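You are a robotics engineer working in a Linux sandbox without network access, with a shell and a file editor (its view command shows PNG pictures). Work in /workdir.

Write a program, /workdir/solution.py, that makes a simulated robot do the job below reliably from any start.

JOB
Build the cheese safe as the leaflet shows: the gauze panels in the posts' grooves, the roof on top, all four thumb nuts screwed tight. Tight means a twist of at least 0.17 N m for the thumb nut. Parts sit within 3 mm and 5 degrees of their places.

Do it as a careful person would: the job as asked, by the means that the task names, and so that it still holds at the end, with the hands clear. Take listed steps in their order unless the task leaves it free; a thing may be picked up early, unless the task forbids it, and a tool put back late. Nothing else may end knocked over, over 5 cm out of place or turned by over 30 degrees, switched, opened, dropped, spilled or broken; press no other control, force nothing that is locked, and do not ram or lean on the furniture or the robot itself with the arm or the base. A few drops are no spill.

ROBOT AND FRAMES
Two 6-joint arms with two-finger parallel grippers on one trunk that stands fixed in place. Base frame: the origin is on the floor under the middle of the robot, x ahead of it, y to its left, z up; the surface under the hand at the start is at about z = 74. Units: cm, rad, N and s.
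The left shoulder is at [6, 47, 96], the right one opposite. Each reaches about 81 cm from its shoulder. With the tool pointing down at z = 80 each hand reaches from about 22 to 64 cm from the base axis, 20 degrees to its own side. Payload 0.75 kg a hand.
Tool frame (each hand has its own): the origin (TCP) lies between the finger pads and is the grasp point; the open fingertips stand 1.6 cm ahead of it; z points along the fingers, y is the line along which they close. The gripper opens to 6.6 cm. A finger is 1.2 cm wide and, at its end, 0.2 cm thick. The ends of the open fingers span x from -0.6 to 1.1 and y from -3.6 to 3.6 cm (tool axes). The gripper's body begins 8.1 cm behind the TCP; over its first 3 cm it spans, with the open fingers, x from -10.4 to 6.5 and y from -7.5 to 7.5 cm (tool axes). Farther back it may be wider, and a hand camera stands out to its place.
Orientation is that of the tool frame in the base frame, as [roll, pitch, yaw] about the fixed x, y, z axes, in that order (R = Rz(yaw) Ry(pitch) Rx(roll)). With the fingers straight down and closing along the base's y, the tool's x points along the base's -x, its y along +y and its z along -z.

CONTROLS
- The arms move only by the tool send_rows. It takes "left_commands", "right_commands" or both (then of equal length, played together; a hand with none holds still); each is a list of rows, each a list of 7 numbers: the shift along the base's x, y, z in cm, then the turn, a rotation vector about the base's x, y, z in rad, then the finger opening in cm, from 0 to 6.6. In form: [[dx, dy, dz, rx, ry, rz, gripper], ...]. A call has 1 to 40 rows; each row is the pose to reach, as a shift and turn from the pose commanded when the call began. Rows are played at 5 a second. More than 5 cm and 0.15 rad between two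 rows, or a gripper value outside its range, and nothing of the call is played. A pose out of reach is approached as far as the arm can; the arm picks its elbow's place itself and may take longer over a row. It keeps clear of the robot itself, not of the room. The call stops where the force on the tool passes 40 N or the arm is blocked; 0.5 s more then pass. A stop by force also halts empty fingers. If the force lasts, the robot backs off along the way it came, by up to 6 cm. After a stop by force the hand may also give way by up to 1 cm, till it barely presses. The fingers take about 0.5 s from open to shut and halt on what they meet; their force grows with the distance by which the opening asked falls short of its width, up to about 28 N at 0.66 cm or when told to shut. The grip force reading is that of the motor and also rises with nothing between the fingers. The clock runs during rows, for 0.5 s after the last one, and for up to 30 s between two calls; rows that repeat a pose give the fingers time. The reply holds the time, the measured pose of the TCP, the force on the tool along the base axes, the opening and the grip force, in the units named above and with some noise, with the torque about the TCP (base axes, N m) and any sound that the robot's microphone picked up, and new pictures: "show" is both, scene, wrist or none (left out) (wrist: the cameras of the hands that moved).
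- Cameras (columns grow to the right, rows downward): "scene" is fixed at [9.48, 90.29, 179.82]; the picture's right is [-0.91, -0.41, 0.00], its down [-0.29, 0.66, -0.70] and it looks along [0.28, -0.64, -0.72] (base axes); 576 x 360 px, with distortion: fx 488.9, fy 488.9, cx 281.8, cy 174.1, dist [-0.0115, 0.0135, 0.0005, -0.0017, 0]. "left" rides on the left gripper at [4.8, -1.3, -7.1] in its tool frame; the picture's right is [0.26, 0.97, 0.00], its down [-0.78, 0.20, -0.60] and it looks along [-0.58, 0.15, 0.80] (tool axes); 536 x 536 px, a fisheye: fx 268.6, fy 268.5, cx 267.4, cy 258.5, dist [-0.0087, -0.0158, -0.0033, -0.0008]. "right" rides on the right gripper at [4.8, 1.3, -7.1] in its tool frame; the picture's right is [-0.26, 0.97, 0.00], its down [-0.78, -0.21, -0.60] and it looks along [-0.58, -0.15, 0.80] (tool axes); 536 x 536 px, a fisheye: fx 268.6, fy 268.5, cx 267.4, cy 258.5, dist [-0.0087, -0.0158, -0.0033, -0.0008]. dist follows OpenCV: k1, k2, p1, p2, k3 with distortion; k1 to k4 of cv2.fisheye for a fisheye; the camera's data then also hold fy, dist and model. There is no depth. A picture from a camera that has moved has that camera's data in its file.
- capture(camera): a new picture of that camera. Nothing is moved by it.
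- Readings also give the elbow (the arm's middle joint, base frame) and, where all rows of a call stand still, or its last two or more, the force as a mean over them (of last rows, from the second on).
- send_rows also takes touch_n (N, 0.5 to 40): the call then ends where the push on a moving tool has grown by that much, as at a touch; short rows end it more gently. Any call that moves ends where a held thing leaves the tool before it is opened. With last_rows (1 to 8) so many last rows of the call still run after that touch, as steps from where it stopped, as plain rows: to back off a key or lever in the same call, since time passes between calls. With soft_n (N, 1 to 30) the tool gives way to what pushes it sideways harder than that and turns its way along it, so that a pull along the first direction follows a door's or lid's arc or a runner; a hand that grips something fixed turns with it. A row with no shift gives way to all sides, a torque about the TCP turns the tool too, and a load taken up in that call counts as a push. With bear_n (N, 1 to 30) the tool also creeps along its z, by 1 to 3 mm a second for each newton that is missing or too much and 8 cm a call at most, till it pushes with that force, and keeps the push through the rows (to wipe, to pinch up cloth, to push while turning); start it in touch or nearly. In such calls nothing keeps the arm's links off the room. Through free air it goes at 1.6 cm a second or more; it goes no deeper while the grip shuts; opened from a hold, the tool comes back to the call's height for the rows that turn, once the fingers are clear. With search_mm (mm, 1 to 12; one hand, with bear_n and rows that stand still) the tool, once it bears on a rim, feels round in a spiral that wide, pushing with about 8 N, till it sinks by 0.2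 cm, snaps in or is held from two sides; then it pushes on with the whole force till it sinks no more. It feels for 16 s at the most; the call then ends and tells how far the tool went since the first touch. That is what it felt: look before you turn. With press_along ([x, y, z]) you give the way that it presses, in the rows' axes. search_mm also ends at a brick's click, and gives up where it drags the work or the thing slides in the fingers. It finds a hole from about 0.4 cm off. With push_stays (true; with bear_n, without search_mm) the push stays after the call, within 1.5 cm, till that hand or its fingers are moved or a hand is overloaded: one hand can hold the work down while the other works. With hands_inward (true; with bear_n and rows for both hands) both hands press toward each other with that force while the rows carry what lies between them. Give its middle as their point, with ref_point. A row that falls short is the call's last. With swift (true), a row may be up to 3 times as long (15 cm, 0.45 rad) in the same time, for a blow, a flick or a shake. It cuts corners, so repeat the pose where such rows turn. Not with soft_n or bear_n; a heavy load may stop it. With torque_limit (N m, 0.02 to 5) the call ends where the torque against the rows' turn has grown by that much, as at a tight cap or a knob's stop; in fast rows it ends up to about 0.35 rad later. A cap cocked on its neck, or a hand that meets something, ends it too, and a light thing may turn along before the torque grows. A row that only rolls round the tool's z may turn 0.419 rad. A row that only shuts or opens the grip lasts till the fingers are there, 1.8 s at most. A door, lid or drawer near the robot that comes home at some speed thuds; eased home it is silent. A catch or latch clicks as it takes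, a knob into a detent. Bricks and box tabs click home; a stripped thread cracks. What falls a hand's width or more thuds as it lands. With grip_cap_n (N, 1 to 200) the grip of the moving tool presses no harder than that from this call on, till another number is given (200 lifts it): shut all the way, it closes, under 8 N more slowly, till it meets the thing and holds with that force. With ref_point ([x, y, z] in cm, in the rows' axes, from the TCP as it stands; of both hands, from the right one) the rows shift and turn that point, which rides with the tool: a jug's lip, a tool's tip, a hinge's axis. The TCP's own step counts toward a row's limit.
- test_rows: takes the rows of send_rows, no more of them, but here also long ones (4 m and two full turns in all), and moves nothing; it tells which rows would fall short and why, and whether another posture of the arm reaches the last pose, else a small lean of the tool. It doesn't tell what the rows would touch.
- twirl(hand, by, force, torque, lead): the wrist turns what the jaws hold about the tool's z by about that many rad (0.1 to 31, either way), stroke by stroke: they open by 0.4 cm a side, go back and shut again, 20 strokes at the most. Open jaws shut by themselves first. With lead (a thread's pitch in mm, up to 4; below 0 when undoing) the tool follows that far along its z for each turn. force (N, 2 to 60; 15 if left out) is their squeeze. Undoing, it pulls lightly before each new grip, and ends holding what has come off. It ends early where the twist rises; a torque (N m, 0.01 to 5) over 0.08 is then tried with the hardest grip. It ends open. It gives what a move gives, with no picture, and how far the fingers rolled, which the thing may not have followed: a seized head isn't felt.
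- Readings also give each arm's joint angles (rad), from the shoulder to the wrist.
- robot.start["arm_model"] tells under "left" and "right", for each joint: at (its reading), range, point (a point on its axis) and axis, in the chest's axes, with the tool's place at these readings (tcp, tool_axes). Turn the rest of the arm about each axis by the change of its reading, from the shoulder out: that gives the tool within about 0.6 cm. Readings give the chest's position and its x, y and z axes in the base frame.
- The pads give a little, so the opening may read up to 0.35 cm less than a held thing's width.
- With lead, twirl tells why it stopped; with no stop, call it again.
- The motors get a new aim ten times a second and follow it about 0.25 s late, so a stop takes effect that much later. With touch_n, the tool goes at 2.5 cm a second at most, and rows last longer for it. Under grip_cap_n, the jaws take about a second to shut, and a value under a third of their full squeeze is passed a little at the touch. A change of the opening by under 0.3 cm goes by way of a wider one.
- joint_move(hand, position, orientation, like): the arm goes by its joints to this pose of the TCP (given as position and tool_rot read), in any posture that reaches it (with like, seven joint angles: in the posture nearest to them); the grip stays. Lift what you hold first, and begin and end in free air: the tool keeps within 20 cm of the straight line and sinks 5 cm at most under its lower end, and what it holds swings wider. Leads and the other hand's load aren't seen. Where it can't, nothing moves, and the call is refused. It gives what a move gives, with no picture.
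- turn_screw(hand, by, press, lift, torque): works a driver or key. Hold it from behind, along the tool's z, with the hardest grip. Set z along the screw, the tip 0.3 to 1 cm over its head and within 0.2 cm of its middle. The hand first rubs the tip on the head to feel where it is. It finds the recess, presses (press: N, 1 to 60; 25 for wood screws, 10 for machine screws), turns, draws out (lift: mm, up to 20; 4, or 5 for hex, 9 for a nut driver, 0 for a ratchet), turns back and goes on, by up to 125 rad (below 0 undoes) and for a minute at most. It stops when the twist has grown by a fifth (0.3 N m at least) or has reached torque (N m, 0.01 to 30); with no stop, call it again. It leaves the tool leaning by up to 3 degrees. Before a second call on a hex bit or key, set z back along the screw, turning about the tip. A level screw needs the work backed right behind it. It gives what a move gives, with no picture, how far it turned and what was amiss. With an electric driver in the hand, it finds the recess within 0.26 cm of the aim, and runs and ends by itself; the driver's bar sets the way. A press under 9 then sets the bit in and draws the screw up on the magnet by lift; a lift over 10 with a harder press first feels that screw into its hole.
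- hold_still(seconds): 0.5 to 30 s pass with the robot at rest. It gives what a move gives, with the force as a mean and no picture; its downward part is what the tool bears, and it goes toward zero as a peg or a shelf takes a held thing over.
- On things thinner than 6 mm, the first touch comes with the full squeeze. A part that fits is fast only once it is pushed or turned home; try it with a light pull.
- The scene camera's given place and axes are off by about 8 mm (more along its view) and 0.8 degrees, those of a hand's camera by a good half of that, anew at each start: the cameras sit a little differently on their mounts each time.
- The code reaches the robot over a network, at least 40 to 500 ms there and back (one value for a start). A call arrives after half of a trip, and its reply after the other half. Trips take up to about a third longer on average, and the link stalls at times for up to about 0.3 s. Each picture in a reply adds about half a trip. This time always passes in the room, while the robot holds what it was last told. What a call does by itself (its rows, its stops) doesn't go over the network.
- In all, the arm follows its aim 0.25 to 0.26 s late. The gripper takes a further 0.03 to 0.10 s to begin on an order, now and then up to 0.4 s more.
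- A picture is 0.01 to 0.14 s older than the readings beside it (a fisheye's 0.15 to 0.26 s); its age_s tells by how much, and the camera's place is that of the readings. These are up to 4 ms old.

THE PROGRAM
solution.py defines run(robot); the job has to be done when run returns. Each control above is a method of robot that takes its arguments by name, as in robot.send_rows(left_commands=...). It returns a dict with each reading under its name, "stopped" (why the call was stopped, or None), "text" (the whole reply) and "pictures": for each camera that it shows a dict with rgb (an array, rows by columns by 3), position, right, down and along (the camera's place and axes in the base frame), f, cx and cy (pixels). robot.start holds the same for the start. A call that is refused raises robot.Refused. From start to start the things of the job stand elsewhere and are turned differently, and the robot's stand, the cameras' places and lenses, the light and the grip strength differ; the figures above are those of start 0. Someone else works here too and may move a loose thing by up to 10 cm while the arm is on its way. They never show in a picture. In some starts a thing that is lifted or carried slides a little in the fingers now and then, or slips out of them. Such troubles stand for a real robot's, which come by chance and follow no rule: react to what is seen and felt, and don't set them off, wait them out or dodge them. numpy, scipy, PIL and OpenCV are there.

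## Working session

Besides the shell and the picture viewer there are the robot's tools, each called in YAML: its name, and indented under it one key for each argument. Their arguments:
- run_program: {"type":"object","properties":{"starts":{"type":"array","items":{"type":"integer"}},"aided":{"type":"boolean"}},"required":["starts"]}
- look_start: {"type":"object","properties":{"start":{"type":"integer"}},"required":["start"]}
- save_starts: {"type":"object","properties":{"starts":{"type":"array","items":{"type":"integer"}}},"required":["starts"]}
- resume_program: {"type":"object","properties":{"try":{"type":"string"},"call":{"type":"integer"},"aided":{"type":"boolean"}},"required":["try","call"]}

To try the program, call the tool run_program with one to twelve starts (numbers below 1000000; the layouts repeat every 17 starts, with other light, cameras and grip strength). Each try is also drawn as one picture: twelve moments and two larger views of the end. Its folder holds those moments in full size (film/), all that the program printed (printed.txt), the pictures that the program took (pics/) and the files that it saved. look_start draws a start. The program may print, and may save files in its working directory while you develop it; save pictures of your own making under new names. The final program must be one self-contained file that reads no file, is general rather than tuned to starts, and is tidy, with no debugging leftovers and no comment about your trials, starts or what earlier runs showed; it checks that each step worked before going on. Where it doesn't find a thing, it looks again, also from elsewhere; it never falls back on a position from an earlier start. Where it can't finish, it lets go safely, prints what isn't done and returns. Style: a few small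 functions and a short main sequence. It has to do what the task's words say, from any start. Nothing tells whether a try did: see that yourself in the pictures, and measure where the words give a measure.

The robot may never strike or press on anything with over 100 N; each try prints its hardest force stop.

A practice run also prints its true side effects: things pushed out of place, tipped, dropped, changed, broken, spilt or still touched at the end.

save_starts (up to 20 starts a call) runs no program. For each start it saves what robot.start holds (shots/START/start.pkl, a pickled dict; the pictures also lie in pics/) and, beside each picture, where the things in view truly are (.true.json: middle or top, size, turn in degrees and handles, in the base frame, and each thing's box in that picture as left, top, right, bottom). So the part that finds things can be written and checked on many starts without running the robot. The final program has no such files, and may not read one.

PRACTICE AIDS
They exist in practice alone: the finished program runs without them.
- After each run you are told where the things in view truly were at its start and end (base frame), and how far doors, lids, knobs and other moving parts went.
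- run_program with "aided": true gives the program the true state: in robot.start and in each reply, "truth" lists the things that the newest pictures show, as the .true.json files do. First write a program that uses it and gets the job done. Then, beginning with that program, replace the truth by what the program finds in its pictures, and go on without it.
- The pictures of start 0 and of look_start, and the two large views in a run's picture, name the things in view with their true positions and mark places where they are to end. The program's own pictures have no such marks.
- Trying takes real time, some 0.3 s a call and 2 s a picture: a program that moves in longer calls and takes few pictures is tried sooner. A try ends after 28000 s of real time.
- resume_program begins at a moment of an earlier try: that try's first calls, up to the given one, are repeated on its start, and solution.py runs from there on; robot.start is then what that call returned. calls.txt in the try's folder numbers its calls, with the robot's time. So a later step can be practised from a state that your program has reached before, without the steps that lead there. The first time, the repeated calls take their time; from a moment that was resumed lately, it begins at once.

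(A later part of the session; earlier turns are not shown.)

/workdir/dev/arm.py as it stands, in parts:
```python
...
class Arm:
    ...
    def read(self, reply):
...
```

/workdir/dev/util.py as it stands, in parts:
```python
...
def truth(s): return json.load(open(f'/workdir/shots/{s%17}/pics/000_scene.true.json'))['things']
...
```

```bash
cd /workdir; cat dev/exp6.py; echo ------; cat dev/exp7h.py; echo -----; cat dev/exp7.py; echo ----; cat dev/exp9h.py dev/exp9.py; echo; cat dev/mont.py; cat shots/0/pics/000_scene.true.json | head -c 3500
```

```text
def main(robot):
    B=Belief(); L=Arm(robot,B,'left'); R=Arm(robot,B,'right')
    tr={t['name']:t for t in truth0}
    def mk(n,sh,t,dz):
        b=Body(B,n,sh,tpose(t,dz),None,sigmas(.3,.03,.001,.03)); b.known=True; return b
    base=mk('base',BASE,tr['cheese safe base'],1); ph=mk('ph',POST_HOLDER,tr['post holder'],1); nh=mk('nh',PANEL_HOLDER,tr['panel holder'],1.1)
    roof=mk('roof',ROOF,tr['cheese safe roof'],-1.9); nuts=[mk('nut',NUT,t,-.6) for t in truth0 if 'nut' in t['name']]
    posts=[Body(B,'post',POST,pose((x,0,0)),ph,sigmas(.05,.02,.01,.02)) for x in POST_SLOTS]
    pan=[Body(B,'panel',panel_shape(l),pose((0,y,-1.7)),nh,sigmas(.1,.02,.02,.005)) for y,l in PANEL_SLOTS]
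    def look(A,reach=(8,4,3),first=None):
        v=A.view()
        for b in (base,): b.doubt(sigmas(.02,.003,0,.001))
        A.joints.doubt(np.full(6,3e-4))
        if first: fit(v,A.fingers,(20,8,4,3)); fit(v,[first],(40,16,8,4))
        used=[b for b in B.bodies() if np.linalg.norm(b.T[:3,3]-A.camera.T[:3,3])<35 and (b.name!='finger' or b in A.fingers)]
        fit(v,used,reach); note('view',v,A,used)
    def plan(part,grips,goals,arms,lift=3):
        best=min(((A.strain(part.T@G)+A.strain(raised(part.T@G,3))+A.strain(T@G)+A.strain(raised(T@G,lift))+10*(1-abs(G[2,2]))+.1*abs(A.angles(part.T@G)[5])+.1*abs(A.angles(T@G)[5]),i,j,k) for i,A in enumerate(arms) for j,G in enumerate(grips) for k,T in enumerate(goals)))
        print('plan',best); return arms[best[1]],grips[best[2]],best[3]
    def pick(A,part,G,opening,lift):
        A.move(A.nearest(raised(part.T@G,max(97-part.T[2,3]-G[2,3],6))),raised(part.T@G,5),opening=opening,look=True); look(A)
        A.move(*A.line(part.T@G),speed=.4); print('grasp err',untwist(inv(part.T@G)@A.tool.T))
        A.grip(0); print('gap',A.gap,A.reply[A.hand+'_grip_force'])
        part.put(part.T,A.tool,sigmas(.15,.1,.02,.04))
        T=A.tool.T; A.move(raised(T,1),raised(T,2),raised(T,3),A.nearest(raised(T,lift)),speed=.6,look=True); look(A,(12,6,4,3)); print('grip',untwist(G@part.state),A.gap)
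    def put(A,part,seat,parent,depth,off,opening,release=True):
        goal=lambda h,o=off:(parent.T if parent else np.eye(4))@raised(seat,h)@pose(o)@inv(part.state)
        A.move(A.nearest(goal(max(13,depth+3))),goal(depth+2),look=True); part.doubt(sigmas(.03,.03,.005,.005)); look(A); print('grip',untwist(part.state))
        A.move(*A.line(goal(depth+.5)),speed=.3); print('before',untwist(inv(goal(0,(0,0,0))@part.state)@part.T))
        A.move(*A.line(goal(depth-1)),speed=.15,free=False); e=untwist(inv(goal(0,(0,0,0))@part.state)@part.T); print('entered',e,A.reply[A.hand+'_contact_force'],extra(A.reply))
        if e[2]>depth-.3 and depth>1:
            A.send([A.aim]*3,bear_n=8,search_mm=4,show='wrist'); e=untwist(inv(goal(0,(0,0,0))@part.state)@part.T); print('search',e,extra(A.reply))
        if depth>1:
            A.move(*A.line(goal(-.6,(0,0,0))),speed=.3,free=False,look=True); print('down',untwist(inv(goal(0,(0,0,0))@part.state)@part.T),A.reply[A.hand+'_contact_force'],extra(A.reply))
        if not release: return
        T=goal(0,(0,0,0))@part.state
        A.grip(opening); part.put(T,parent,sigmas(.08,.05,.01,.01))
        A.move(*A.line(A.nearest(raised(A.tool.T,7))),look=True); base.doubt(sigmas(.1,0,0,.01)); look(A); print('placed',untwist(inv(seat)@part.state))
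    R.move(pose([25,-40,100],down(0)))
    c=base.T[:3,3]; az=np.arctan2(c[1]-47,c[0]-6)
    L.move(pose([30,25,102],down(az)))
    for k,(d,yaw,lean) in enumerate((((-3,0,22),0,0),((0,0,22),120,10),((0,0,22),-120,10))):
        L.move(pose(c+rot_z(az)@d,down(az+D(yaw),D(lean))),look=True); look(L,(12,6,4,3),first=base if k==0 else None)
    print(L.joints.state)
    for k,post in enumerate(posts[::-1]):
        seat=pose(np.r_[CORNERS[k],0],rot_z(k*PI/2))
        A,G,_=plan(post,[pose((0,0,8.6),down(a*PI/2))@pose((-.3,0,0)) for a in range(4)],[base.T@seat],[L])
        pick(A,post,G,4.5,14); put(A,post,seat,base,1.3,(0,0,0),4.5)
    dump_state(B,[L,R])
    for panel,k,off in zip(pan,(1,0,3,2),((0,0,0),(0,.15,0),(.15,0,0),(.2,.2,0))):
        seats=[pose(np.r_[(CORNERS[k]+CORNERS[(k+1)%4])/2,0],rot_z(k*PI/2+a)) for a in (0,PI)]
        A,G,j=plan(panel,[pose((0,0,9.1),down(a*PI,D(l))) for a in range(2) for l in (0,15,30)],[base.T@s for s in seats],[L],12)
        pick(A,panel,G,3,14.5); put(A,panel,seats[j],base,9.8,off,3)
        dump_state(B,[L,R])
    seats=[pose((0,0,9.8),rot_z(a)) for a in (0,PI)]
    A,G,j=plan(roof,[pose((0,0,2.9),down(a*PI,D(l))) for a in range(2) for l in (0,15,25,35,45)],[base.T@s for s in seats],[L])
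    pick(A,roof,G,5,17); put(A,roof,seats[j],base,1.6,(0,0,0),5)
    dump_state(B,[L,R])
import json
truth0=json.load(open('/workdir/shots/9/pics/000_scene.true.json'))['things']
------
import json
truth0=json.load(open('/workdir/shots/9/pics/000_scene.true.json'))['things']
def main(robot):
    B=Belief(); L=Arm(robot,B,'left'); R=Arm(robot,B,'right')
    tr={t['name']:t for t in truth0}
    def mk(n,sh,t,dz):
        b=Body(B,n,sh,tpose(t,dz),None,sigmas(.3,.03,.001,.03)); b.known=True; return b
    base=mk('base',BASE,tr['cheese safe base'],1); ph=mk('ph',POST_HOLDER,tr['post holder'],1); nh=mk('nh',PANEL_HOLDER,tr['panel holder'],1.1)
    roof=mk('roof',ROOF,tr['cheese safe roof'],-1.9); nuts=[mk('nut',NUT,t,-.6) for t in truth0 if 'nut' in t['name']]
    posts=[Body(B,'post',POST,pose((x,0,0)),ph,sigmas(.05,.02,.01,.02)) for x in POST_SLOTS]
    pan=[Body(B,'panel',panel_shape(l),pose((0,y,-1.7)),nh,sigmas(.1,.02,.02,.005)) for y,l in PANEL_SLOTS]
    def look(A,reach=(8,4,3),first=None):
        v=A.view()
        for b in (base,): b.doubt(sigmas(.02,.003,0,.001))
        A.joints.doubt(np.full(6,3e-4))
        if first: fit(v,A.fingers,(20,8,4,3)); fit(v,[first],(40,16,8,4))
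        used=[b for b in B.bodies() if np.linalg.norm(b.T[:3,3]-A.camera.T[:3,3])<35 and (b.name!='finger' or b in A.fingers)]
        fit(v,used,reach); note('view',v,A,used)
    def plan(part,grips,goals,arms,lift=3):
        best=min(((A.strain(part.T@G)+A.strain(raised(part.T@G,3))+A.strain(T@G)+A.strain(raised(T@G,lift))+10*(1-abs(G[2,2]))+.1*abs(A.angles(part.T@G)[5])+.1*abs(A.angles(T@G)[5]),i,j,k) for i,A in enumerate(arms) for j,G in enumerate(grips) for k,T in enumerate(goals)))
        print('plan',best); return arms[best[1]],grips[best[2]],best[3]
    def pick(A,part,G,opening,lift):
        A.move(A.nearest(raised(part.T@G,max(97-part.T[2,3]-G[2,3],6))),raised(part.T@G,5),opening=opening,look=True); look(A)
        if part.score<.3:
            t=min((t for t in A.reply['truth'] if part.name in t['name']),key=lambda t:np.linalg.norm(t['centre']-part.T[:3,3])); print('MOVED',t)
            part.put(tpose(t,-t['size'][2]/2),None,sigmas(.3,.03,.001,.03)); A.move(raised(part.T@G,7),look=True); look(A,(20,8,4,3))
        A.move(*A.line(part.T@G),speed=.4); print('grasp err',untwist(inv(part.T@G)@A.tool.T))
        A.grip(0); print('gap',A.gap,A.reply[A.hand+'_grip_force'])
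        part.put(part.T,A.tool,sigmas(.15,.1,.02,.04))
        T=A.tool.T; A.move(raised(T,1),raised(T,2),raised(T,3),A.nearest(raised(T,lift)),speed=.6,look=True); look(A,(12,6,4,3)); print('grip',untwist(G@part.state),A.gap)
    def put(A,part,seat,parent,depth,off,opening,release=True):
        goal=lambda h,o=off:(parent.T if parent else np.eye(4))@raised(seat,h)@pose(o)@inv(part.state)
        A.move(A.nearest(goal(max(13,depth+3))),goal(depth+2),look=True); part.doubt(sigmas(.03,.03,.005,.005)); look(A); print('grip',untwist(part.state))
        A.move(*A.line(goal(depth+.5)),speed=.3); print('before',untwist(inv(goal(0,(0,0,0))@part.state)@part.T))
        A.move(*A.line(goal(depth-1)),speed=.15,free=False); e=untwist(inv(goal(0,(0,0,0))@part.state)@part.T); print('entered',e,A.reply[A.hand+'_contact_force'],extra(A.reply))
        if depth>1:
            A.move(*A.line(goal(-.35,(0,0,0))),speed=.3,free=False,look=True); print('down',untwist(inv(goal(0,(0,0,0))@part.state)@part.T),A.reply[A.hand+'_contact_force'],extra(A.reply))
        if not release: return
        T=goal(0,(0,0,0))@part.state
        A.grip(opening); part.put(T,parent,sigmas(.08,.05,.01,.01))
        A.move(*A.line(A.nearest(raised(A.tool.T,7))),look=True); base.doubt(sigmas(.1,0,0,.01)); look(A); print('placed',untwist(inv(seat)@part.state))
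-----
    load_state(B,[L,R],'/workdir/runs/008_start9/state078.pkl')
    for panel,k,off in ((pan[3],2,(0,0,0)),):
        seats=[pose(np.r_[(CORNERS[k]+CORNERS[(k+1)%4])/2,0],rot_z(k*PI/2+a)) for a in (0,PI)]
        A,G,j=plan(panel,[pose((0,0,9.1),down(a*PI,D(l))) for a in range(2) for l in (0,15,30)],[base.T@s for s in seats],[L],12)
        pick(A,panel,G,3,14.5); put(A,panel,seats[j],base,9.8,off,3)
        dump_state(B,[L,R])
    seats=[pose((0,0,9.8),rot_z(a)) for a in (0,PI)]
    A,G,j=plan(roof,[pose((0,0,2.9),down(a*PI,D(l))) for a in range(2) for l in (0,15,25,35,45)],[base.T@s for s in seats],[L])
    pick(A,roof,G,5,17); put(A,roof,seats[j],base,1.6,(0,0,0),5)
    dump_state(B,[L,R])
    nut=nuts[3]; seats=[pose(np.r_[CORNERS[0],10.6],rot_z(a*PI/6)) for a in range(12)]
    A,G,j=plan(nut,[pose((0,0,.85),down(a*PI/6,D(l)))@pose((-.3,0,-1.1)) for a in range(12) for l in (30,40)],[base.T@s for s in seats],[L])
    pick(A,nut,G,4.5,17); put(A,nut,seats[j],base,.8,(0,0,0),4.5,False)
    dump_state(B,[L,R],j)
    A.send([A.aim],show='wrist'); print([t for t in A.reply['truth'] if 'nut' in t['name'] or 'roof' in t['name']])
    A.grip(4.5); A.move(*A.line(raised(A.tool.T,3)),look=True); print([t for t in A.reply['truth'] if 'nut' in t['name']])
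----
import json
truth0=json.load(open('/workdir/shots/7/pics/000_scene.true.json'))['things']
def main(robot):
    B=Belief(); L=Arm(robot,B,'left'); R=Arm(robot,B,'right')
    tr={t['name']:t for t in truth0}
    def mk(n,sh,t,dz):
        b=Body(B,n,sh,tpose(t,dz),None,sigmas(.3,.03,.001,.03)); b.known=True; return b
    base=mk('base',BASE,tr['cheese safe base'],1); ph=mk('ph',POST_HOLDER,tr['post holder'],1); nh=mk('nh',PANEL_HOLDER,tr['panel holder'],1.1)
    roof=mk('roof',ROOF,tr['cheese safe roof'],-1.9); nuts=[mk('nut',NUT,t,-.6) for t in truth0 if 'nut' in t['name']]
    posts=[Body(B,'post',POST,pose((x,0,0)),ph,sigmas(.05,.02,.01,.02)) for x in POST_SLOTS]
    pan=[Body(B,'panel',panel_shape(l),pose((0,y,-1.7)),nh,sigmas(.1,.02,.02,.005)) for y,l in PANEL_SLOTS]
    def look(A,reach=(8,4,3),first=None):
        v=A.view()
        for b in (base,): b.doubt(sigmas(.02,.003,0,.001))
        A.joints.doubt(np.full(6,3e-4))
        if first: fit(v,A.fingers,(20,8,4,3)); fit(v,[first],(40,16,8,4))
        used=[b for b in B.bodies() if np.linalg.norm(b.T[:3,3]-A.camera.T[:3,3])<35 and (b.name!='finger' or b in A.fingers)]
        fit(v,used,reach); note('view',v,A,used)
    def plan(part,grips,goals,arms,lift=3):
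        best=min(((A.strain(part.T@G)+A.strain(raised(part.T@G,3))+A.strain(T@G)+A.strain(raised(T@G,lift))+10*(1-abs(G[2,2]))+.1*abs(A.angles(part.T@G)[5])+.1*abs(A.angles(T@G)[5]),i,j,k) for i,A in enumerate(arms) for j,G in enumerate(grips) for k,T in enumerate(goals)))
        print('plan',best); return arms[best[1]],grips[best[2]],best[3]
    def pick(A,part,G,opening,lift):
        A.move(A.nearest(raised(part.T@G,max(97-part.T[2,3]-G[2,3],6))),raised(part.T@G,5),opening=opening,look=True); look(A)
        if part.score<.3:
            t=min((t for t in A.reply['truth'] if part.name in t['name']),key=lambda t:np.linalg.norm(t['centre']-part.T[:3,3])); print('MOVED',t)
            part.put(tpose(t,-t['size'][2]/2),None,sigmas(.3,.03,.001,.03)); A.move(raised(part.T@G,7),look=True); look(A,(20,8,4,3))
        A.move(*A.line(part.T@G),speed=.4); print('grasp err',untwist(inv(part.T@G)@A.tool.T))
        A.grip(0); print('gap',A.gap,A.reply[A.hand+'_grip_force'])
        part.put(part.T,A.tool,sigmas(.15,.1,.02,.04))
        T=A.tool.T; A.move(raised(T,1),raised(T,2),raised(T,3),A.nearest(raised(T,lift)),speed=.6,look=True); look(A,(12,6,4,3)); print('grip',untwist(G@part.state),A.gap)
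    def put(A,part,seat,parent,depth,off,opening,release=True):
        goal=lambda h,o=off:(parent.T if parent else np.eye(4))@raised(seat,h)@pose(o)@inv(part.state)
        A.move(A.nearest(goal(max(13,depth+3))),goal(depth+2),look=True); part.doubt(sigmas(.03,.03,.005,.005)); look(A); print('grip',untwist(part.state))
        A.move(*A.line(goal(depth+.5)),speed=.3); print('before',untwist(inv(goal(0,(0,0,0))@part.state)@part.T))
        A.move(*A.line(goal(depth-1)),speed=.15,free=False); e=untwist(inv(goal(0,(0,0,0))@part.state)@part.T); print('entered',e,A.reply[A.hand+'_contact_force'],extra(A.reply))
        if depth>1:
            A.move(*A.line(goal(-.35,(0,0,0))),speed=.3,free=False,look=True); print('down',untwist(inv(goal(0,(0,0,0))@part.state)@part.T),A.reply[A.hand+'_contact_force'],extra(A.reply))
        if not release: return
        T=goal(0,(0,0,0))@part.state
        A.grip(opening); part.put(T,parent,sigmas(.08,.05,.01,.01))
        A.move(*A.line(A.nearest(raised(A.tool.T,7))),look=True); base.doubt(sigmas(.1,0,0,.01)); look(A); print('placed',untwist(inv(seat)@part.state))
    R.move(pose([25,-40,100],down(0)))
    c=base.T[:3,3]; az=np.arctan2(c[1]-47,c[0]-6)
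    L.move(pose([30,25,102],down(az)))
    for k,(d,yaw,lean) in enumerate((((-3,0,22),0,0),((0,0,22),120,10),((0,0,22),-120,10))):
        L.move(pose(c+rot_z(az)@d,down(az+D(yaw),D(lean))),look=True); look(L,(12,6,4,3),first=base if k==0 else None)
    print(L.joints.state)
    nut=min(nuts,key=lambda n:n.T[0,3]); post=posts[0]
    seats=[pose((0,0,10.6),rot_z(a*PI/6)) for a in range(12)]
    A,G,j=plan(nut,[pose((0,0,.85),down(a*PI/6,D(l)))@pose((-.3,0,-1.1)) for a in range(12) for l in (30,)],[post.T@s for s in seats],[L])
    pick(A,nut,G,4.5,17); put(A,nut,seats[j],post,.8,(0,0,0),4.5,False)
    def tell(): print([(t['name'],t['centre'],t['yaw'],t['foot_top_z']) for t in L.reply['truth'] if 'nut' in t['name'] and t['centre'][2]>80 or 'base' in t['name'] or 'post h' in t['name']])
    A.grip(4.5); A.move(*A.line(raised(A.tool.T,3)),look=True); tell()
    S=post.T@pose((0,0,11.3)); nut.put(S,post,sigmas(.1,.05,.01,0))
    az=np.arctan2(S[1,3]-47,S[0,3]-6)
    L.move(raised(pose(nut.T[:3,3]+[0,0,1.85],down(az)),2),look=True); look(L)
    T=pose(nut.T[:3,3]+[0,0,1.85],down(az)); L.move(*L.line(T),speed=.2,opening=3.4); print(untwist(inv(T)@L.tool.T))
    for by in (4,31,31,31,31):
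        t=time.time(); c=L.reply['clock']; L.read(robot.twirl(hand='left',by=by,force=15,torque=.22,lead=1)); print('twirl',by,round(time.time()-t),L.reply['clock']-c,untwist(inv(T)@L.tool.T),L.gap,L.reply['left_contact_force'],extra(L.reply))
        st=L.reply['stopped']; L.aim=L.tool.T; L.opening=L.gap; L.send([L.aim],show='wrist'); tell()
        if by>4 and abs(LOG[-2]['reply']['fingers rolled'])<20: break
    dump_state(B,[L,R])
    L.aim=fk('left',L.joints.q); L.move(*L.line(raised(L.tool.T,5)),L.nearest(raised(L.tool.T,10)),opening=4.5,look=True); tell()
    for k,d in ((None,(-6,-10)),(None,(8,0)),(None,(0,8))):
        k=min(range(4),key=lambda k:(base.T@np.r_[CORNERS[k],0,1])[0]) if d[0]<=0 and d[1]<0 else min(range(4),key=lambda k:-(base.T@np.r_[CORNERS[k],0,1])[1])
        S=lambda:apply(base.T,np.r_[CORNERS[k],0]); az=np.arctan2(S()[1]-47,S()[0]-6); yaw=heading(base.T); yaw+=np.round((az-yaw)/(PI/2))*PI/2
        at=lambda p:pose(p,down(yaw))@pose((-.32,0,-1.567))
        L.move(L.nearest(at(S()+[0,0,16])),at(S()+[0,0,4]),opening=0,look=True); look(L); tell()
        L.move(*L.line(at(S()+[0,0,-.75])),speed=.3); p=S()+[0,0,-.75]; print('in',untwist(inv(at(p))@L.tool.T),L.reply['left_contact_force'])
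        before=base.T; L.move(*L.line(at(p+np.r_[d,0])),speed=.4,look=True); print('dragged',k,S(),d,apply(L.tool.T,(.32,0,1.567)),L.reply['left_contact_force']); tell()
        L.move(*L.line(raised(L.tool.T,8)),look=True); tell()
        t=[t for t in L.reply['truth'] if 'base' in t['name']][0]; base.put(tpose(t,1),None,sigmas(.3,.03,.001,.03)); look(L); print('base',untwist(before),untwist(base.T))

import sys
from PIL import Image, ImageDraw
def mont(files,out,cols=3,scale=1.0,crop=None):
    ims=[Image.open(f).convert('RGB') for f in files]
    if crop: ims=[i.crop(crop) for i in ims]
    ims=[i.resize((int(i.width*scale),int(i.height*scale)),Image.LANCZOS) for i in ims]
    w=max(i.width for i in ims);h=max(i.height for i in ims)
    cols=min(cols,len(ims))
    W=Image.new('RGB',(w*cols,h*((len(ims)+cols-1)//cols)))
    for k,i in enumerate(ims):
        ImageDraw.Draw(i).text((2,2),files[k].split('/')[-1][:-4],fill=(255,255,0))
        W.paste(i,(w*(k%cols),h*(k//cols)))
    W.save(out)
if __name__=='__main__':
    import argparse
    a=argparse.ArgumentParser(); a.add_argument('files',nargs='+'); a.add_argument('-o',default='/workdir/pics/m.png'); a.add_argument('-c',type=int,default=3); a.add_argument('-s',type=float,default=1.0); a.add_argument('--crop')
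    a=a.parse_args()
    mont(a.files,a.o,a.c,a.s,tuple(map(int,a.crop.split(','))) if a.crop else None)
{"time_s": 0.0, "things": [{"name": "cheese safe base", "centre": [55.5, 5.8, 75.0], "size": [21.4, 17.4, 2.0], "yaw": 37.0, "tilt": 0, "foot_top_z": [74.0, 76.0], "box": [221, 161, 305, 220]}, {"name": "corner post", "centre": [60.2, 42.2, 81.0], "size": [2.4, 2.4, 12.7], "yaw": -70.0, "tilt": 0, "foot_top_z": [74.7, 87.4], "box": [167, 253, 187, 285]}, {"name": "corner post", "centre": [62.2, 37.1, 81.0], "size": [2.4, 2.4, 12.7], "yaw": -70.0, "tilt": 0, "foot_top_z": [74.7, 87.4], "box": [173, 235, 191, 266]}, {"name": "corner post", "centre": [64.1, 31.9, 81.0], "size": [2.4, 2.4, 12.7], "yaw": -70.0, "tilt": 0, "foot_top_z": [74.7, 87.4], "box": [177, 216, 195, 248]}, {"name": "corner post", "centre": [66.0, 26.8, 81.0], "size": [2.4, 2.4, 12.7], "yaw": -70.0, "tilt": 0, "foot_top_z": [74.7, 87.4], "box": [182, 199, 198, 231]}, {"name": "short gauze panel", "centre": [35.6, 37.7, 79.3], "size": [11.7, 0.6, 9.7], "yaw": -89.0, "tilt": 0, "foot_top_z": [74.5, 84.2], "box": [267, 263, 290, 323]}, {"name": "long gauze panel", "centre": [40.4, 37.7, 79.3], "size": [15.7, 0.6, 9.7], "yaw": -89.0, "tilt": 0, "foot_top_z": [74.5, 84.2], "box": [244, 250, 276, 323]}, {"name": "short gauze panel", "centre": [45.2, 37.8, 79.3], "size": [11.7, 0.6, 9.7], "yaw": -89.0, "tilt": 0, "foot_top_z": [74.5, 84.2], "box": [228, 250, 255, 309]}, {"name": "long gauze panel", "centre": [50.0, 37.9, 79.3], "size": [15.7, 0.6, 9.7], "yaw": -89.0, "tilt": 0, "foot_top_z": [74.5, 84.2], "box": [205, 237, 241, 309]}, {"name": "cheese safe roof", "centre": [47.3, -25.9, 75.9], "size": [21.4, 17.4, 3.8], "yaw": -89.0, "tilt": 0, "foot_top_z": [74.0, 77.8], "box": [311, 105, 363, 143]}, {"name":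 "thumb nut", "centre": [59.4, -44.6, 74.6], "size": [2.5, 2.5, 1.2], "yaw": 158.0, "tilt": 0, "foot_top_z": [74.0, 75.2], "box": [310, 87, 317, 93]}, {"name": "thumb nut", "centre": [69.2, -36.6, 74.6], "size": [2.5, 2.5, 1.2], "yaw": 56.0, "tilt": 0, "foot_top_z": [74.0, 75.2], "box": [276, 93, 283, 100]}, {"name": "thumb nut", "centre": [60.8, -26.6, 74.6], "size": [2.5, 2.5, 1.2], "yaw": 90.0, "tilt": 0, "foot_top_z": [74.0, 75.2]}, {"name": "thumb nut", "centre": [66.4, -17.0, 74.6], "size": [2.5, 2.5, 1.2], "yaw": 175.0, "tilt": 0, "foot_top_z": [74.0, 75.2]}, {"name": "panel holder", "centre": [42.8, 37.8, 75.1], "size": [18.4, 18.4, 2.2], "yaw": -89.0, "tilt": 0, "foot_top_z": [74.0, 76.2], "box": [200, 252, 302, 342]}, {"name": "post holder", "centre": [63.1, 34.5, 75.0], "size": [22.0, 5.6, 2.0], "yaw": -70.0, "tilt": 0, "foot_top_z": [74.0, 76.0], "box": [167, 220, 206, 295]}]}
```

View /workdir/start0/pics/000_scene.png

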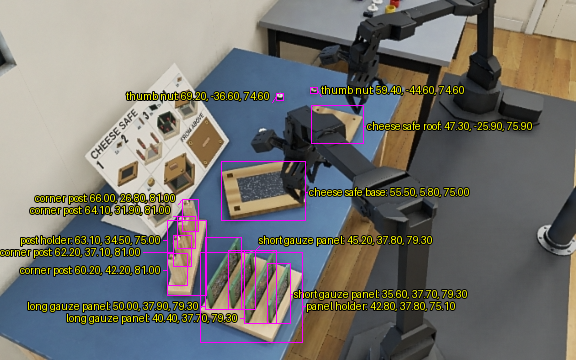

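```bash
cd /workdir; cat dev/t7.py; python3 - <<'E'
exec(open('dev/util.py').read())
for s in range(17):
    print(s, ' | '.join('%s %.0f,%.0f,%.0f'%(t['name'][:12],t['centre'][0],t['centre'][1],t['yaw']) for t in truth(s) if 'centre' in t and not any(w in t['name'] for w in ('post ','gauze')) or 'holder' in t['name']))
E
```

```text
exec(open('/workdir/dev/util.py').read())
ims=[]
for s in range(17):
    S=3.0
    im=np.full((270,390,3),255,np.uint8)
    px=lambda p:np.int32(np.stack([195-np.asarray(p)[...,1]*S,270-(np.asarray(p)[...,0]-0)*S],-1))
    # ortho of the scene camera for the table edge
    p=load(f'shots/{s}/pics/000_scene.png'); T=read_pose(p)
    v,u=np.indices(im.shape[:2]); P=np.stack([(270-v)/S,(195-u)/S,0*u+74.],-1)
    C=apply(inv(T),P); uv=(C[...,:2]/C[...,2:]*p['f']+[p['cx'],p['cy']]).astype(np.float32)
    im=cv2.remap(p['rgb'],uv[...,0],uv[...,1],cv2.INTER_LINEAR); im=(im*.5+127).astype(np.uint8)
    for t in truth(s):
        c=np.array([(1,1),(-1,1),(-1,-1),(1,-1)])*t['size'][:2]/2
        col=(255,0,0) if 'base' in t['name'] or 'nut' in t['name'] else (0,0,0)
        cv2.polylines(im,[px(apply(tpose(t),np.c_[c,0*c[:,0]]))],True,col,1)
    for y in(47,-47): cv2.circle(im,tuple(px([6,y])),int(57.5*S),(0,0,255),1)
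    cv2.putText(im,str(s),(5,20),0,.7,(0,0,0),2)
    ims.append(im)
    b=[t for t in truth(s) if 'base' in t['name']][0]; print(s,b['centre'],b['yaw'],[ (t['centre'][:2],t['yaw']) for t in truth(s) if t['name'] in('panel holder','cheese safe roof')])
save(ims,4)
0 cheese safe  56,6,37 | corner post 60,42,-70 | corner post 62,37,-70 | corner post 64,32,-70 | corner post 66,27,-70 | cheese safe  47,-26,-89 | thumb nut 59,-45,158 | thumb nut 69,-37,56 | thumb nut 61,-27,90 | thumb nut 66,-17,175 | panel holder 43,38,-89 | post holder 63,34,-70
1 cheese safe  37,4,-128 | corner post 52,41,-98 | corner post 51,36,-98 | corner post 50,30,-98 | corner post 49,25,-98 | cheese safe  37,-30,-80 | thumb nut 32,-51,3 | thumb nut 42,-14,29 | thumb nut 54,1,-80 | thumb nut 54,-21,-25 | panel holder 31,34,-101 | post holder 50,33,-98
2 cheese safe  38,10,-16 | corner post 52,46,-92 | corner post 51,40,-92 | corner post 51,35,-92 | corner post 51,29,-92 | cheese safe  36,-18,-89 | thumb nut 53,-17,102 | thumb nut 36,-32,156 | thumb nut 39,-39,55 | thumb nut 47,-39,52 | panel holder 32,40,-90 | post holder 51,37,-92
3 cheese safe  42,4,35 | corner post 59,42,-109 | corner post 57,37,-109 | corner post 55,32,-109 | corner post 53,27,-109 | cheese safe  39,-26,-74 | thumb nut 63,-42,165 | thumb nut 49,-44,72 | thumb nut 61,-32,-86 | thumb nut 60,-22,-90 | panel holder 37,32,-94 | post holder 56,35,-109
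4 cheese safe  48,6,106 | corner post 62,47,-85 | corner post 62,42,-85 | corner post 63,36,-85 | corner post 64,31,-85 | cheese safe  42,-28,-103 | thumb nut 65,-6,-170 | thumb nut 56,-36,34 | thumb nut 68,-20,-85 | thumb nut 61,-11,37 | panel holder 42,35,-101 | post holder 63,39,-85
5 cheese safe  44,-2,-118 | corner post 62,25,-93 | corner post 62,19,-93 | corner post 61,14,-93 | corner post 61,8,-93 | cheese safe  41,-32,88 | thumb nut 61,-6,-62 | thumb nut 58,-51,73 | thumb nut 52,-48,43 | thumb nut 63,-17,124
6 cheese safe  44,7,10 | corner post 62,30,-92 | corner post 62,25,-92 | corner post 62,19,-92 | corner post 61,14,-92 | cheese safe  48,-43,-98 | thumb nut 67,-26,47 | thumb nut 68,-34,-134 | thumb nut 48,-15,80 | thumb nut 55,-15,16
7 cheese safe  46,18,120 | corner post 59,52,-82 | corner post 60,47,-82 | corner post 60,42,-82 | corner post 61,36,-82 | cheese safe  40,-16,-81 | thumb nut 59,-23,-79 | thumb nut 63,30,100 | thumb nut 29,10,-26 | thumb nut 63,-12,77 | panel holder 39,50,-93 | post holder 60,44,-82
8 cheese safe  40,13,129 | corner post 57,57,-102 | corner post 56,52,-102 | corner post 54,46,-102 | corner post 53,41,-102 | cheese safe  39,-22,68 | thumb nut 57,19,-141 | thumb nut 58,13,76 | thumb nut 65,-27,179 | thumb nut 54,-6,-173 | panel holder 34,43,-114 | post holder 55,49,-102
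9 cheese safe  39,17,-174 | corner post 50,47,-92 | corner post 50,42,-92 | corner post 50,36,-92 | corner post 50,31,-92 | cheese safe  30,-15,-98 | thumb nut 56,-10,-16 | thumb nut 51,-33,157 | thumb nut 53,-5,65 | thumb nut 44,-6,90 | panel holder 33,40,-88 | post holder 50,39,-92
10 cheese safe  48,4,84 | corner post 60,38,-84 | corner post 60,33,-84 | corner post 61,27,-84 | corner post 61,22,-84 | cheese safe  45,-37,-76 | thumb nut 37,-13,146 | thumb nut 56,-11,-16 | thumb nut 70,-25,-148 | thumb nut 47,-15,166 | panel holder 38,34,-89 | post holder 60,30,-84
11 cheese safe  33,12,174 | corner post 55,52,-102 | corner post 54,47,-102 | corner post 52,41,-102 | corner post 51,36,-102 | cheese safe  30,-26,81 | thumb nut 41,-3,-129 | thumb nut 57,-24,16 | thumb nut 23,-5,-63 | thumb nut 50,-12,115 | post holder 53,44,-102 | panel holder 30,36,-102
12 cheese safe  40,7,75 | corner post 59,42,-89 | corner post 59,36,-89 | corner post 59,30,-89 | corner post 59,25,-89 | cheese safe  40,-32,-113 | thumb nut 55,-19,174 | thumb nut 36,-15,-25 | thumb nut 50,-14,-123 | thumb nut 72,-25,24 | panel holder 43,32,-86 | post holder 59,33,-89
13 cheese safe  42,-1,-5 | corner post 53,35,-88 | corner post 53,30,-88 | corner post 53,24,-88 | corner post 54,19,-88 | cheese safe  41,-30,-95 | thumb nut 25,-14,9 | thumb nut 54,-14,-145 | thumb nut 49,-15,88 | thumb nut 59,-26,-176 | panel holder 34,31,-100
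14 cheese safe  35,8,142 | corner post 48,44,-87 | corner post 48,38,-87 | corner post 49,33,-87 | corner post 49,28,-87 | cheese safe  32,-31,87 | thumb nut 38,-11,93 | thumb nut 53,9,21 | thumb nut 46,-18,29 | thumb nut 44,-13,172 | panel holder 32,34,-93 | post holder 49,36,-87
15 cheese safe  50,-6,8 | corner post 67,38,-100 | corner post 66,32,-100 | corner post 65,27,-100 | corner post 64,21,-100 | cheese safe  43,-42,82 | thumb nut 46,-27,82 | thumb nut 43,-20,-68 | thumb nut 57,-32,-155 | thumb nut 61,-48,-166 | panel holder 45,30,-72
16 cheese safe  49,10,-150 | corner post 59,46,-86 | corner post 59,40,-86 | corner post 59,35,-86 | corner post 60,30,-86 | cheese safe  40,-25,-73 | thumb nut 43,-9,104 | thumb nut 60,-8,-27 | thumb nut 71,-28,-62 | thumb nut 60,-19,-71 | panel holder 41,40,-106 | post holder 59,38,-86
```

```bash
cd /workdir; python3 dev/t7.py > /dev/null; cat runs/011_start7/printed.txt | cut -c1-400 | head -60
```

```text
  v000 c3 l finger:0.98/50 finger:0.98/45 base:1.00/303 nut:0.74/27
  v001 c4 l finger:1.00/50 finger:1.00/45 base:0.99/303
  v002 c6 l finger:0.82/50 finger:0.93/45 base:1.00/317
[-0.001 -0.015  0.022  0.05  -0.068 -0.012]
plan (np.float64(1.5276178481907512), 0, 10, 5)
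  v003 c7 l finger:1.00/49 finger:1.00/47 base:0.70/183 nut:0.50/58
grasp err [-0.019  0.092  0.015 -0.003  0.003 -0.004]
gap 2.28 28.6
  v004 c10 l finger:1.00/6 finger:0.77/48 base:0.84/171 nut:0.26/66
grip [-0.259 -0.186  0.025 -0.004  0.007 -0.008] 2.28
  v005 c11 l finger:0.67/6 finger:0.84/49 ph:0.64/112 nut:0.15/66 post:0.04/182 post:0.04/159 post:0.11/115 post:0.00/1
grip [ 0.682 -0.315  1.829 -1.325 -2.309  0.345]
before [-0.24  -0.098  1.282 -0.004  0.002 -0.009]
entered [ 0.216 -0.371  0.757 -0.02  -0.012  0.001] [4.0, 0.0, 12.3] 
[('cheese safe base', [45.8, 17.9, 75.0], 120.0, [74.0, 76.0]), ('post holder', [59.9, 44.4, 75.0], -82.0, [74.0, 76.0])]
  v006 c16 l finger:1.00/49 finger:1.00/47 ph:0.12/156 nh:0.32/72 nut:0.00/6 nut:0.04/57 post:0.01/110 post:0.04/135 post:0.08/109 post:0.26/69 panel:0.50/24
[-0.019 -0.107  0.029 -0.001 -0.002  0.   ]
  STOP c18 the grip shut on nothing
twirl 4 16 13.599999999999994 [ 0.073 -0.081  0.344 -0.005  0.001 -0.013] 0.01 [-1.6, -0.3, -0.7] fingers rolled: 0.0 | strokes: 1 | stopped: the grip shut on nothing
[('cheese safe base', [45.8, 17.9, 75.0], 120.0, [74.0, 76.0]), ('post holder', [59.9, 44.4, 75.0], -82.0, [74.0, 76.0])]
  STOP c20 the jaws are shut, and hold nothing
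twirl 31 2 2.299999999999997 [ 0.074 -0.092  0.336 -0.005  0.003 -0.012] 0.01 [-1.1, -1.4, 1.1] fingers rolled: 0.0 | strokes: 0 | stopped: the jaws are shut, and hold nothing
[('cheese safe base', [45.8, 17.9, 75.0], 120.0, [74.0, 76.0]), ('post holder', [59.9, 44.4, 75.0], -82.0, [74.0, 76.0])]
STATE 21
[('cheese safe base', [45.8, 17.9, 75.0], 120.0, [74.0, 76.0]), ('post holder', [59.9, 44.4, 75.0], -82.0, [74.0, 76.0])]
  v007 c23 l finger:0.00/7 finger:0.20/15 base:0.97/256 nut:0.07/15 post:0.17/12
[('cheese safe base', [45.8, 17.9, 75.0], 120.0, [74.0, 76.0]), ('post holder', [59.9, 44.4, 75.0], -82.0, [74.0, 76.0])]
in [ 0.015  0.113  0.062 -0.001  0.006  0.001] [-0.4, 0.7, 4.8]
dragged 2 [36.585 21.487 76.005] (-6, -10) [31.379 11.956 75.621] [-3.0, 16.3, 8.4]
[('cheese safe base', [41.5, 13.6, 75.0], 148.0, [74.0, 76.0]), ('post holder', [59.9, 44.4, 75.0], -82.0, [74.0, 76.0])]
[('cheese safe base', [41.4, 13.5, 75.0], 149.0, [74.0, 76.0])]
  v008 c26 l finger:0.00/7 finger:0.00/15 base:0.97/300
base [46.414 17.258 76.001  0.001 -0.001  2.083] [41.922 13.066 76.013 -0.    -0.     2.575]
  v009 c27 l finger:0.00/7 finger:0.07/15 base:0.99/284 nh:0.75/57 post:0.00/6 panel:0.00/7
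[('cheese safe base', [41.4, 13.5, 75.0], 149.0, [74.0, 76.0]), ('post holder', [59.9, 44.4, 75.0], -82.0, [74.0, 76.0])]
in [ 0.102 -0.16   0.024  0.003  0.004  0.007] [-1.8, 0.8, 5.2]
dragged 1 [38.159 23.189 76.02 ] (8, 0) [45.724 22.927 75.424] [-19.4, 7.9, 8.6]
[('cheese safe base', [45.3, 12.7, 75.0], 130.0, [74.0, 76.0]), ('post holder', [59.9, 44.4, 75.0], -82.0, [74.0, 76.0])]
[('cheese safe base', [45.3, 12.7, 75.0], 129.0, [74.0, 76.0]), ('post holder', [59.9, 44.4, 75.0], -82.0, [74.0, 76.0])]
  v010 c30 l finger:0.00/7 finger:0.13/15 base:0.76/281 ph:0.83/69 nh:0.00/27 post:0.13/23 post:0.18/34
base [41.898 13.163 76.021 -0.    -0.     2.581] [45.718 12.229 75.995 -0.    -0.     2.248]
  v011 c31 l finger:0.00/7 finger:0.13/15 base:0.99/281 ph:0.53/80 post:0.44/9 post:0.36/39
[('cheese safe base', [45.3, 12.7, 75.0], 129.0, [74.0, 76.0]), ('post holder', [59.9, 44.4, 75.0], -82.0, [74.0, 76.0])]
in [-0.084  0.098  0.009  0.004  0.002 -0.002] [-12.3, 8.5, 5.0]
dragged 1 [45.481 22.941 75.998] (0, 8) [45.556 30.549 75.412] [4.7, -7.6, -4.6]
[('cheese safe base', [45.1, 20.0, 75.0], 129.0, [74.0, 76.0]), ('post holder', [59.9, 44.4, 75.0], -82.0, [74.0, 76.0])]
[('cheese safe base', [45.0, 20.2, 75.0], 130.0, [74.0, 76.0]), ('post holder', [59.9, 44.4, 75.0], -82.0, [74.0, 76.0])]
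  v012 c34 l finger:0.14/7 finger:0.13/15 base:0.57/262 ph:0.77/88 nh:0.00/79 post:0.00/4 post:0.24/38 post:0.09/81 panel:0.05/39
base [45.736 12.244 76.    -0.     0.     2.247] [45.432 19.904 76.005 -0.     0.     2.275]
calls 34 real 174 in calls 169
```

View /workdir/pics/m.png

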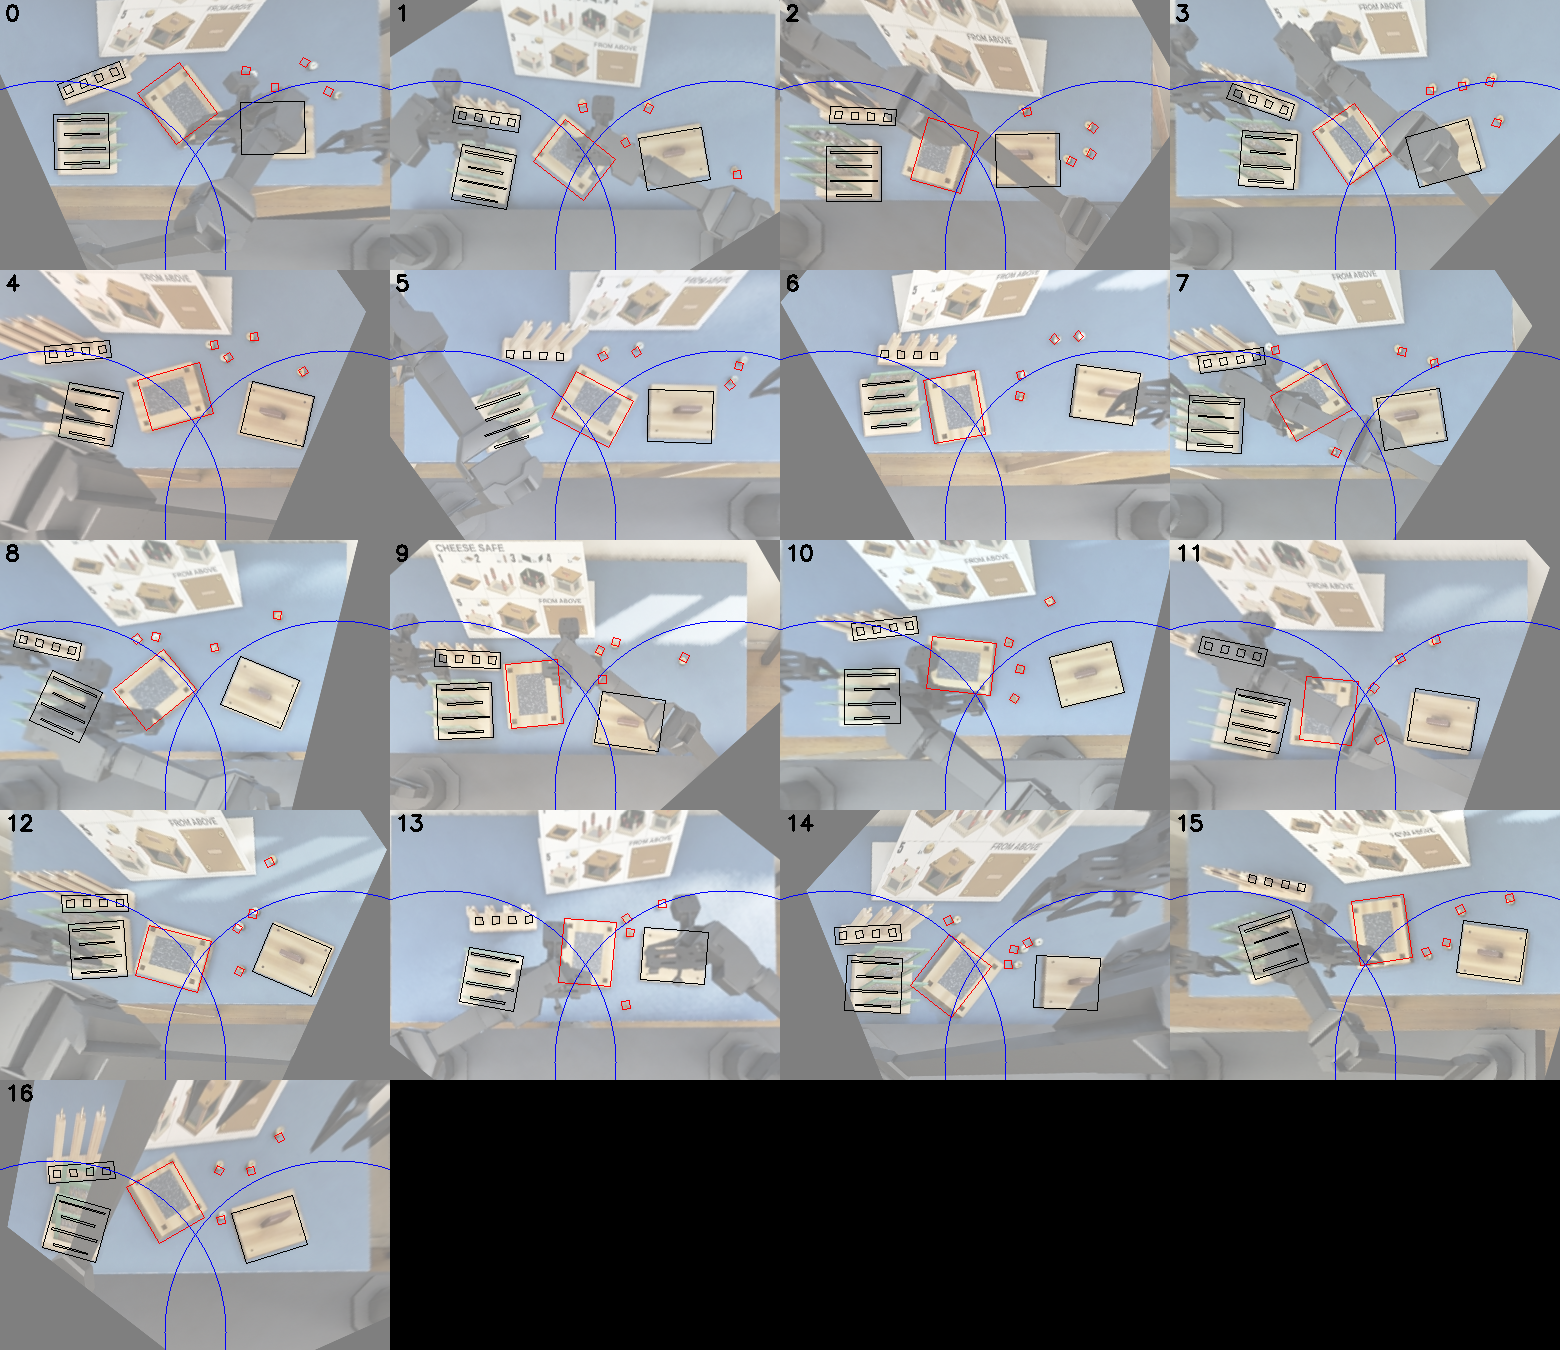

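```bash
cd /workdir; ls runs/011_start7/pics runs/009_start9/pics | head -70; python3 dev/mont.py $(ls runs/011_start7/pics/*left.png | sed -n '5,7p') $(ls runs/009_start9/pics/*left.png | tail -6) -c 3 -s 0.9
```

```text
runs/009_start9/pics:
107_left.json
107_left.png
108_left.json
108_left.png
112_left.json
112_left.png
113_left.json
113_left.png
117_left.json
117_left.png
119_left.json
119_left.png
120_left.json
120_left.png
122_left.json
122_left.png
125_left.json
125_left.png
128_left.json
128_left.png
131_left.json
131_left.png
133_left.json
133_left.png
134_left.json
134_left.png
138_left.json
138_left.png
139_left.json
139_left.png
142_left.json
142_left.png
145_left.json
145_left.png

runs/011_start7/pics:
000_left.json
000_left.png
000_right.json
000_right.png
000_scene.json
000_scene.png
004_left.json
004_left.png
006_left.json
006_left.png
010_left.json
010_left.png
012_left.json
012_left.png
017_left.json
017_left.png
019_left.json
019_left.png
025_left.json
025_left.png
026_left.json
026_left.png
031_left.json
031_left.png
033_left.json
033_left.png
034_left.json
034_left.png
036_left.json
036_left.png
039_left.json
039_left.png
041_left.json
```

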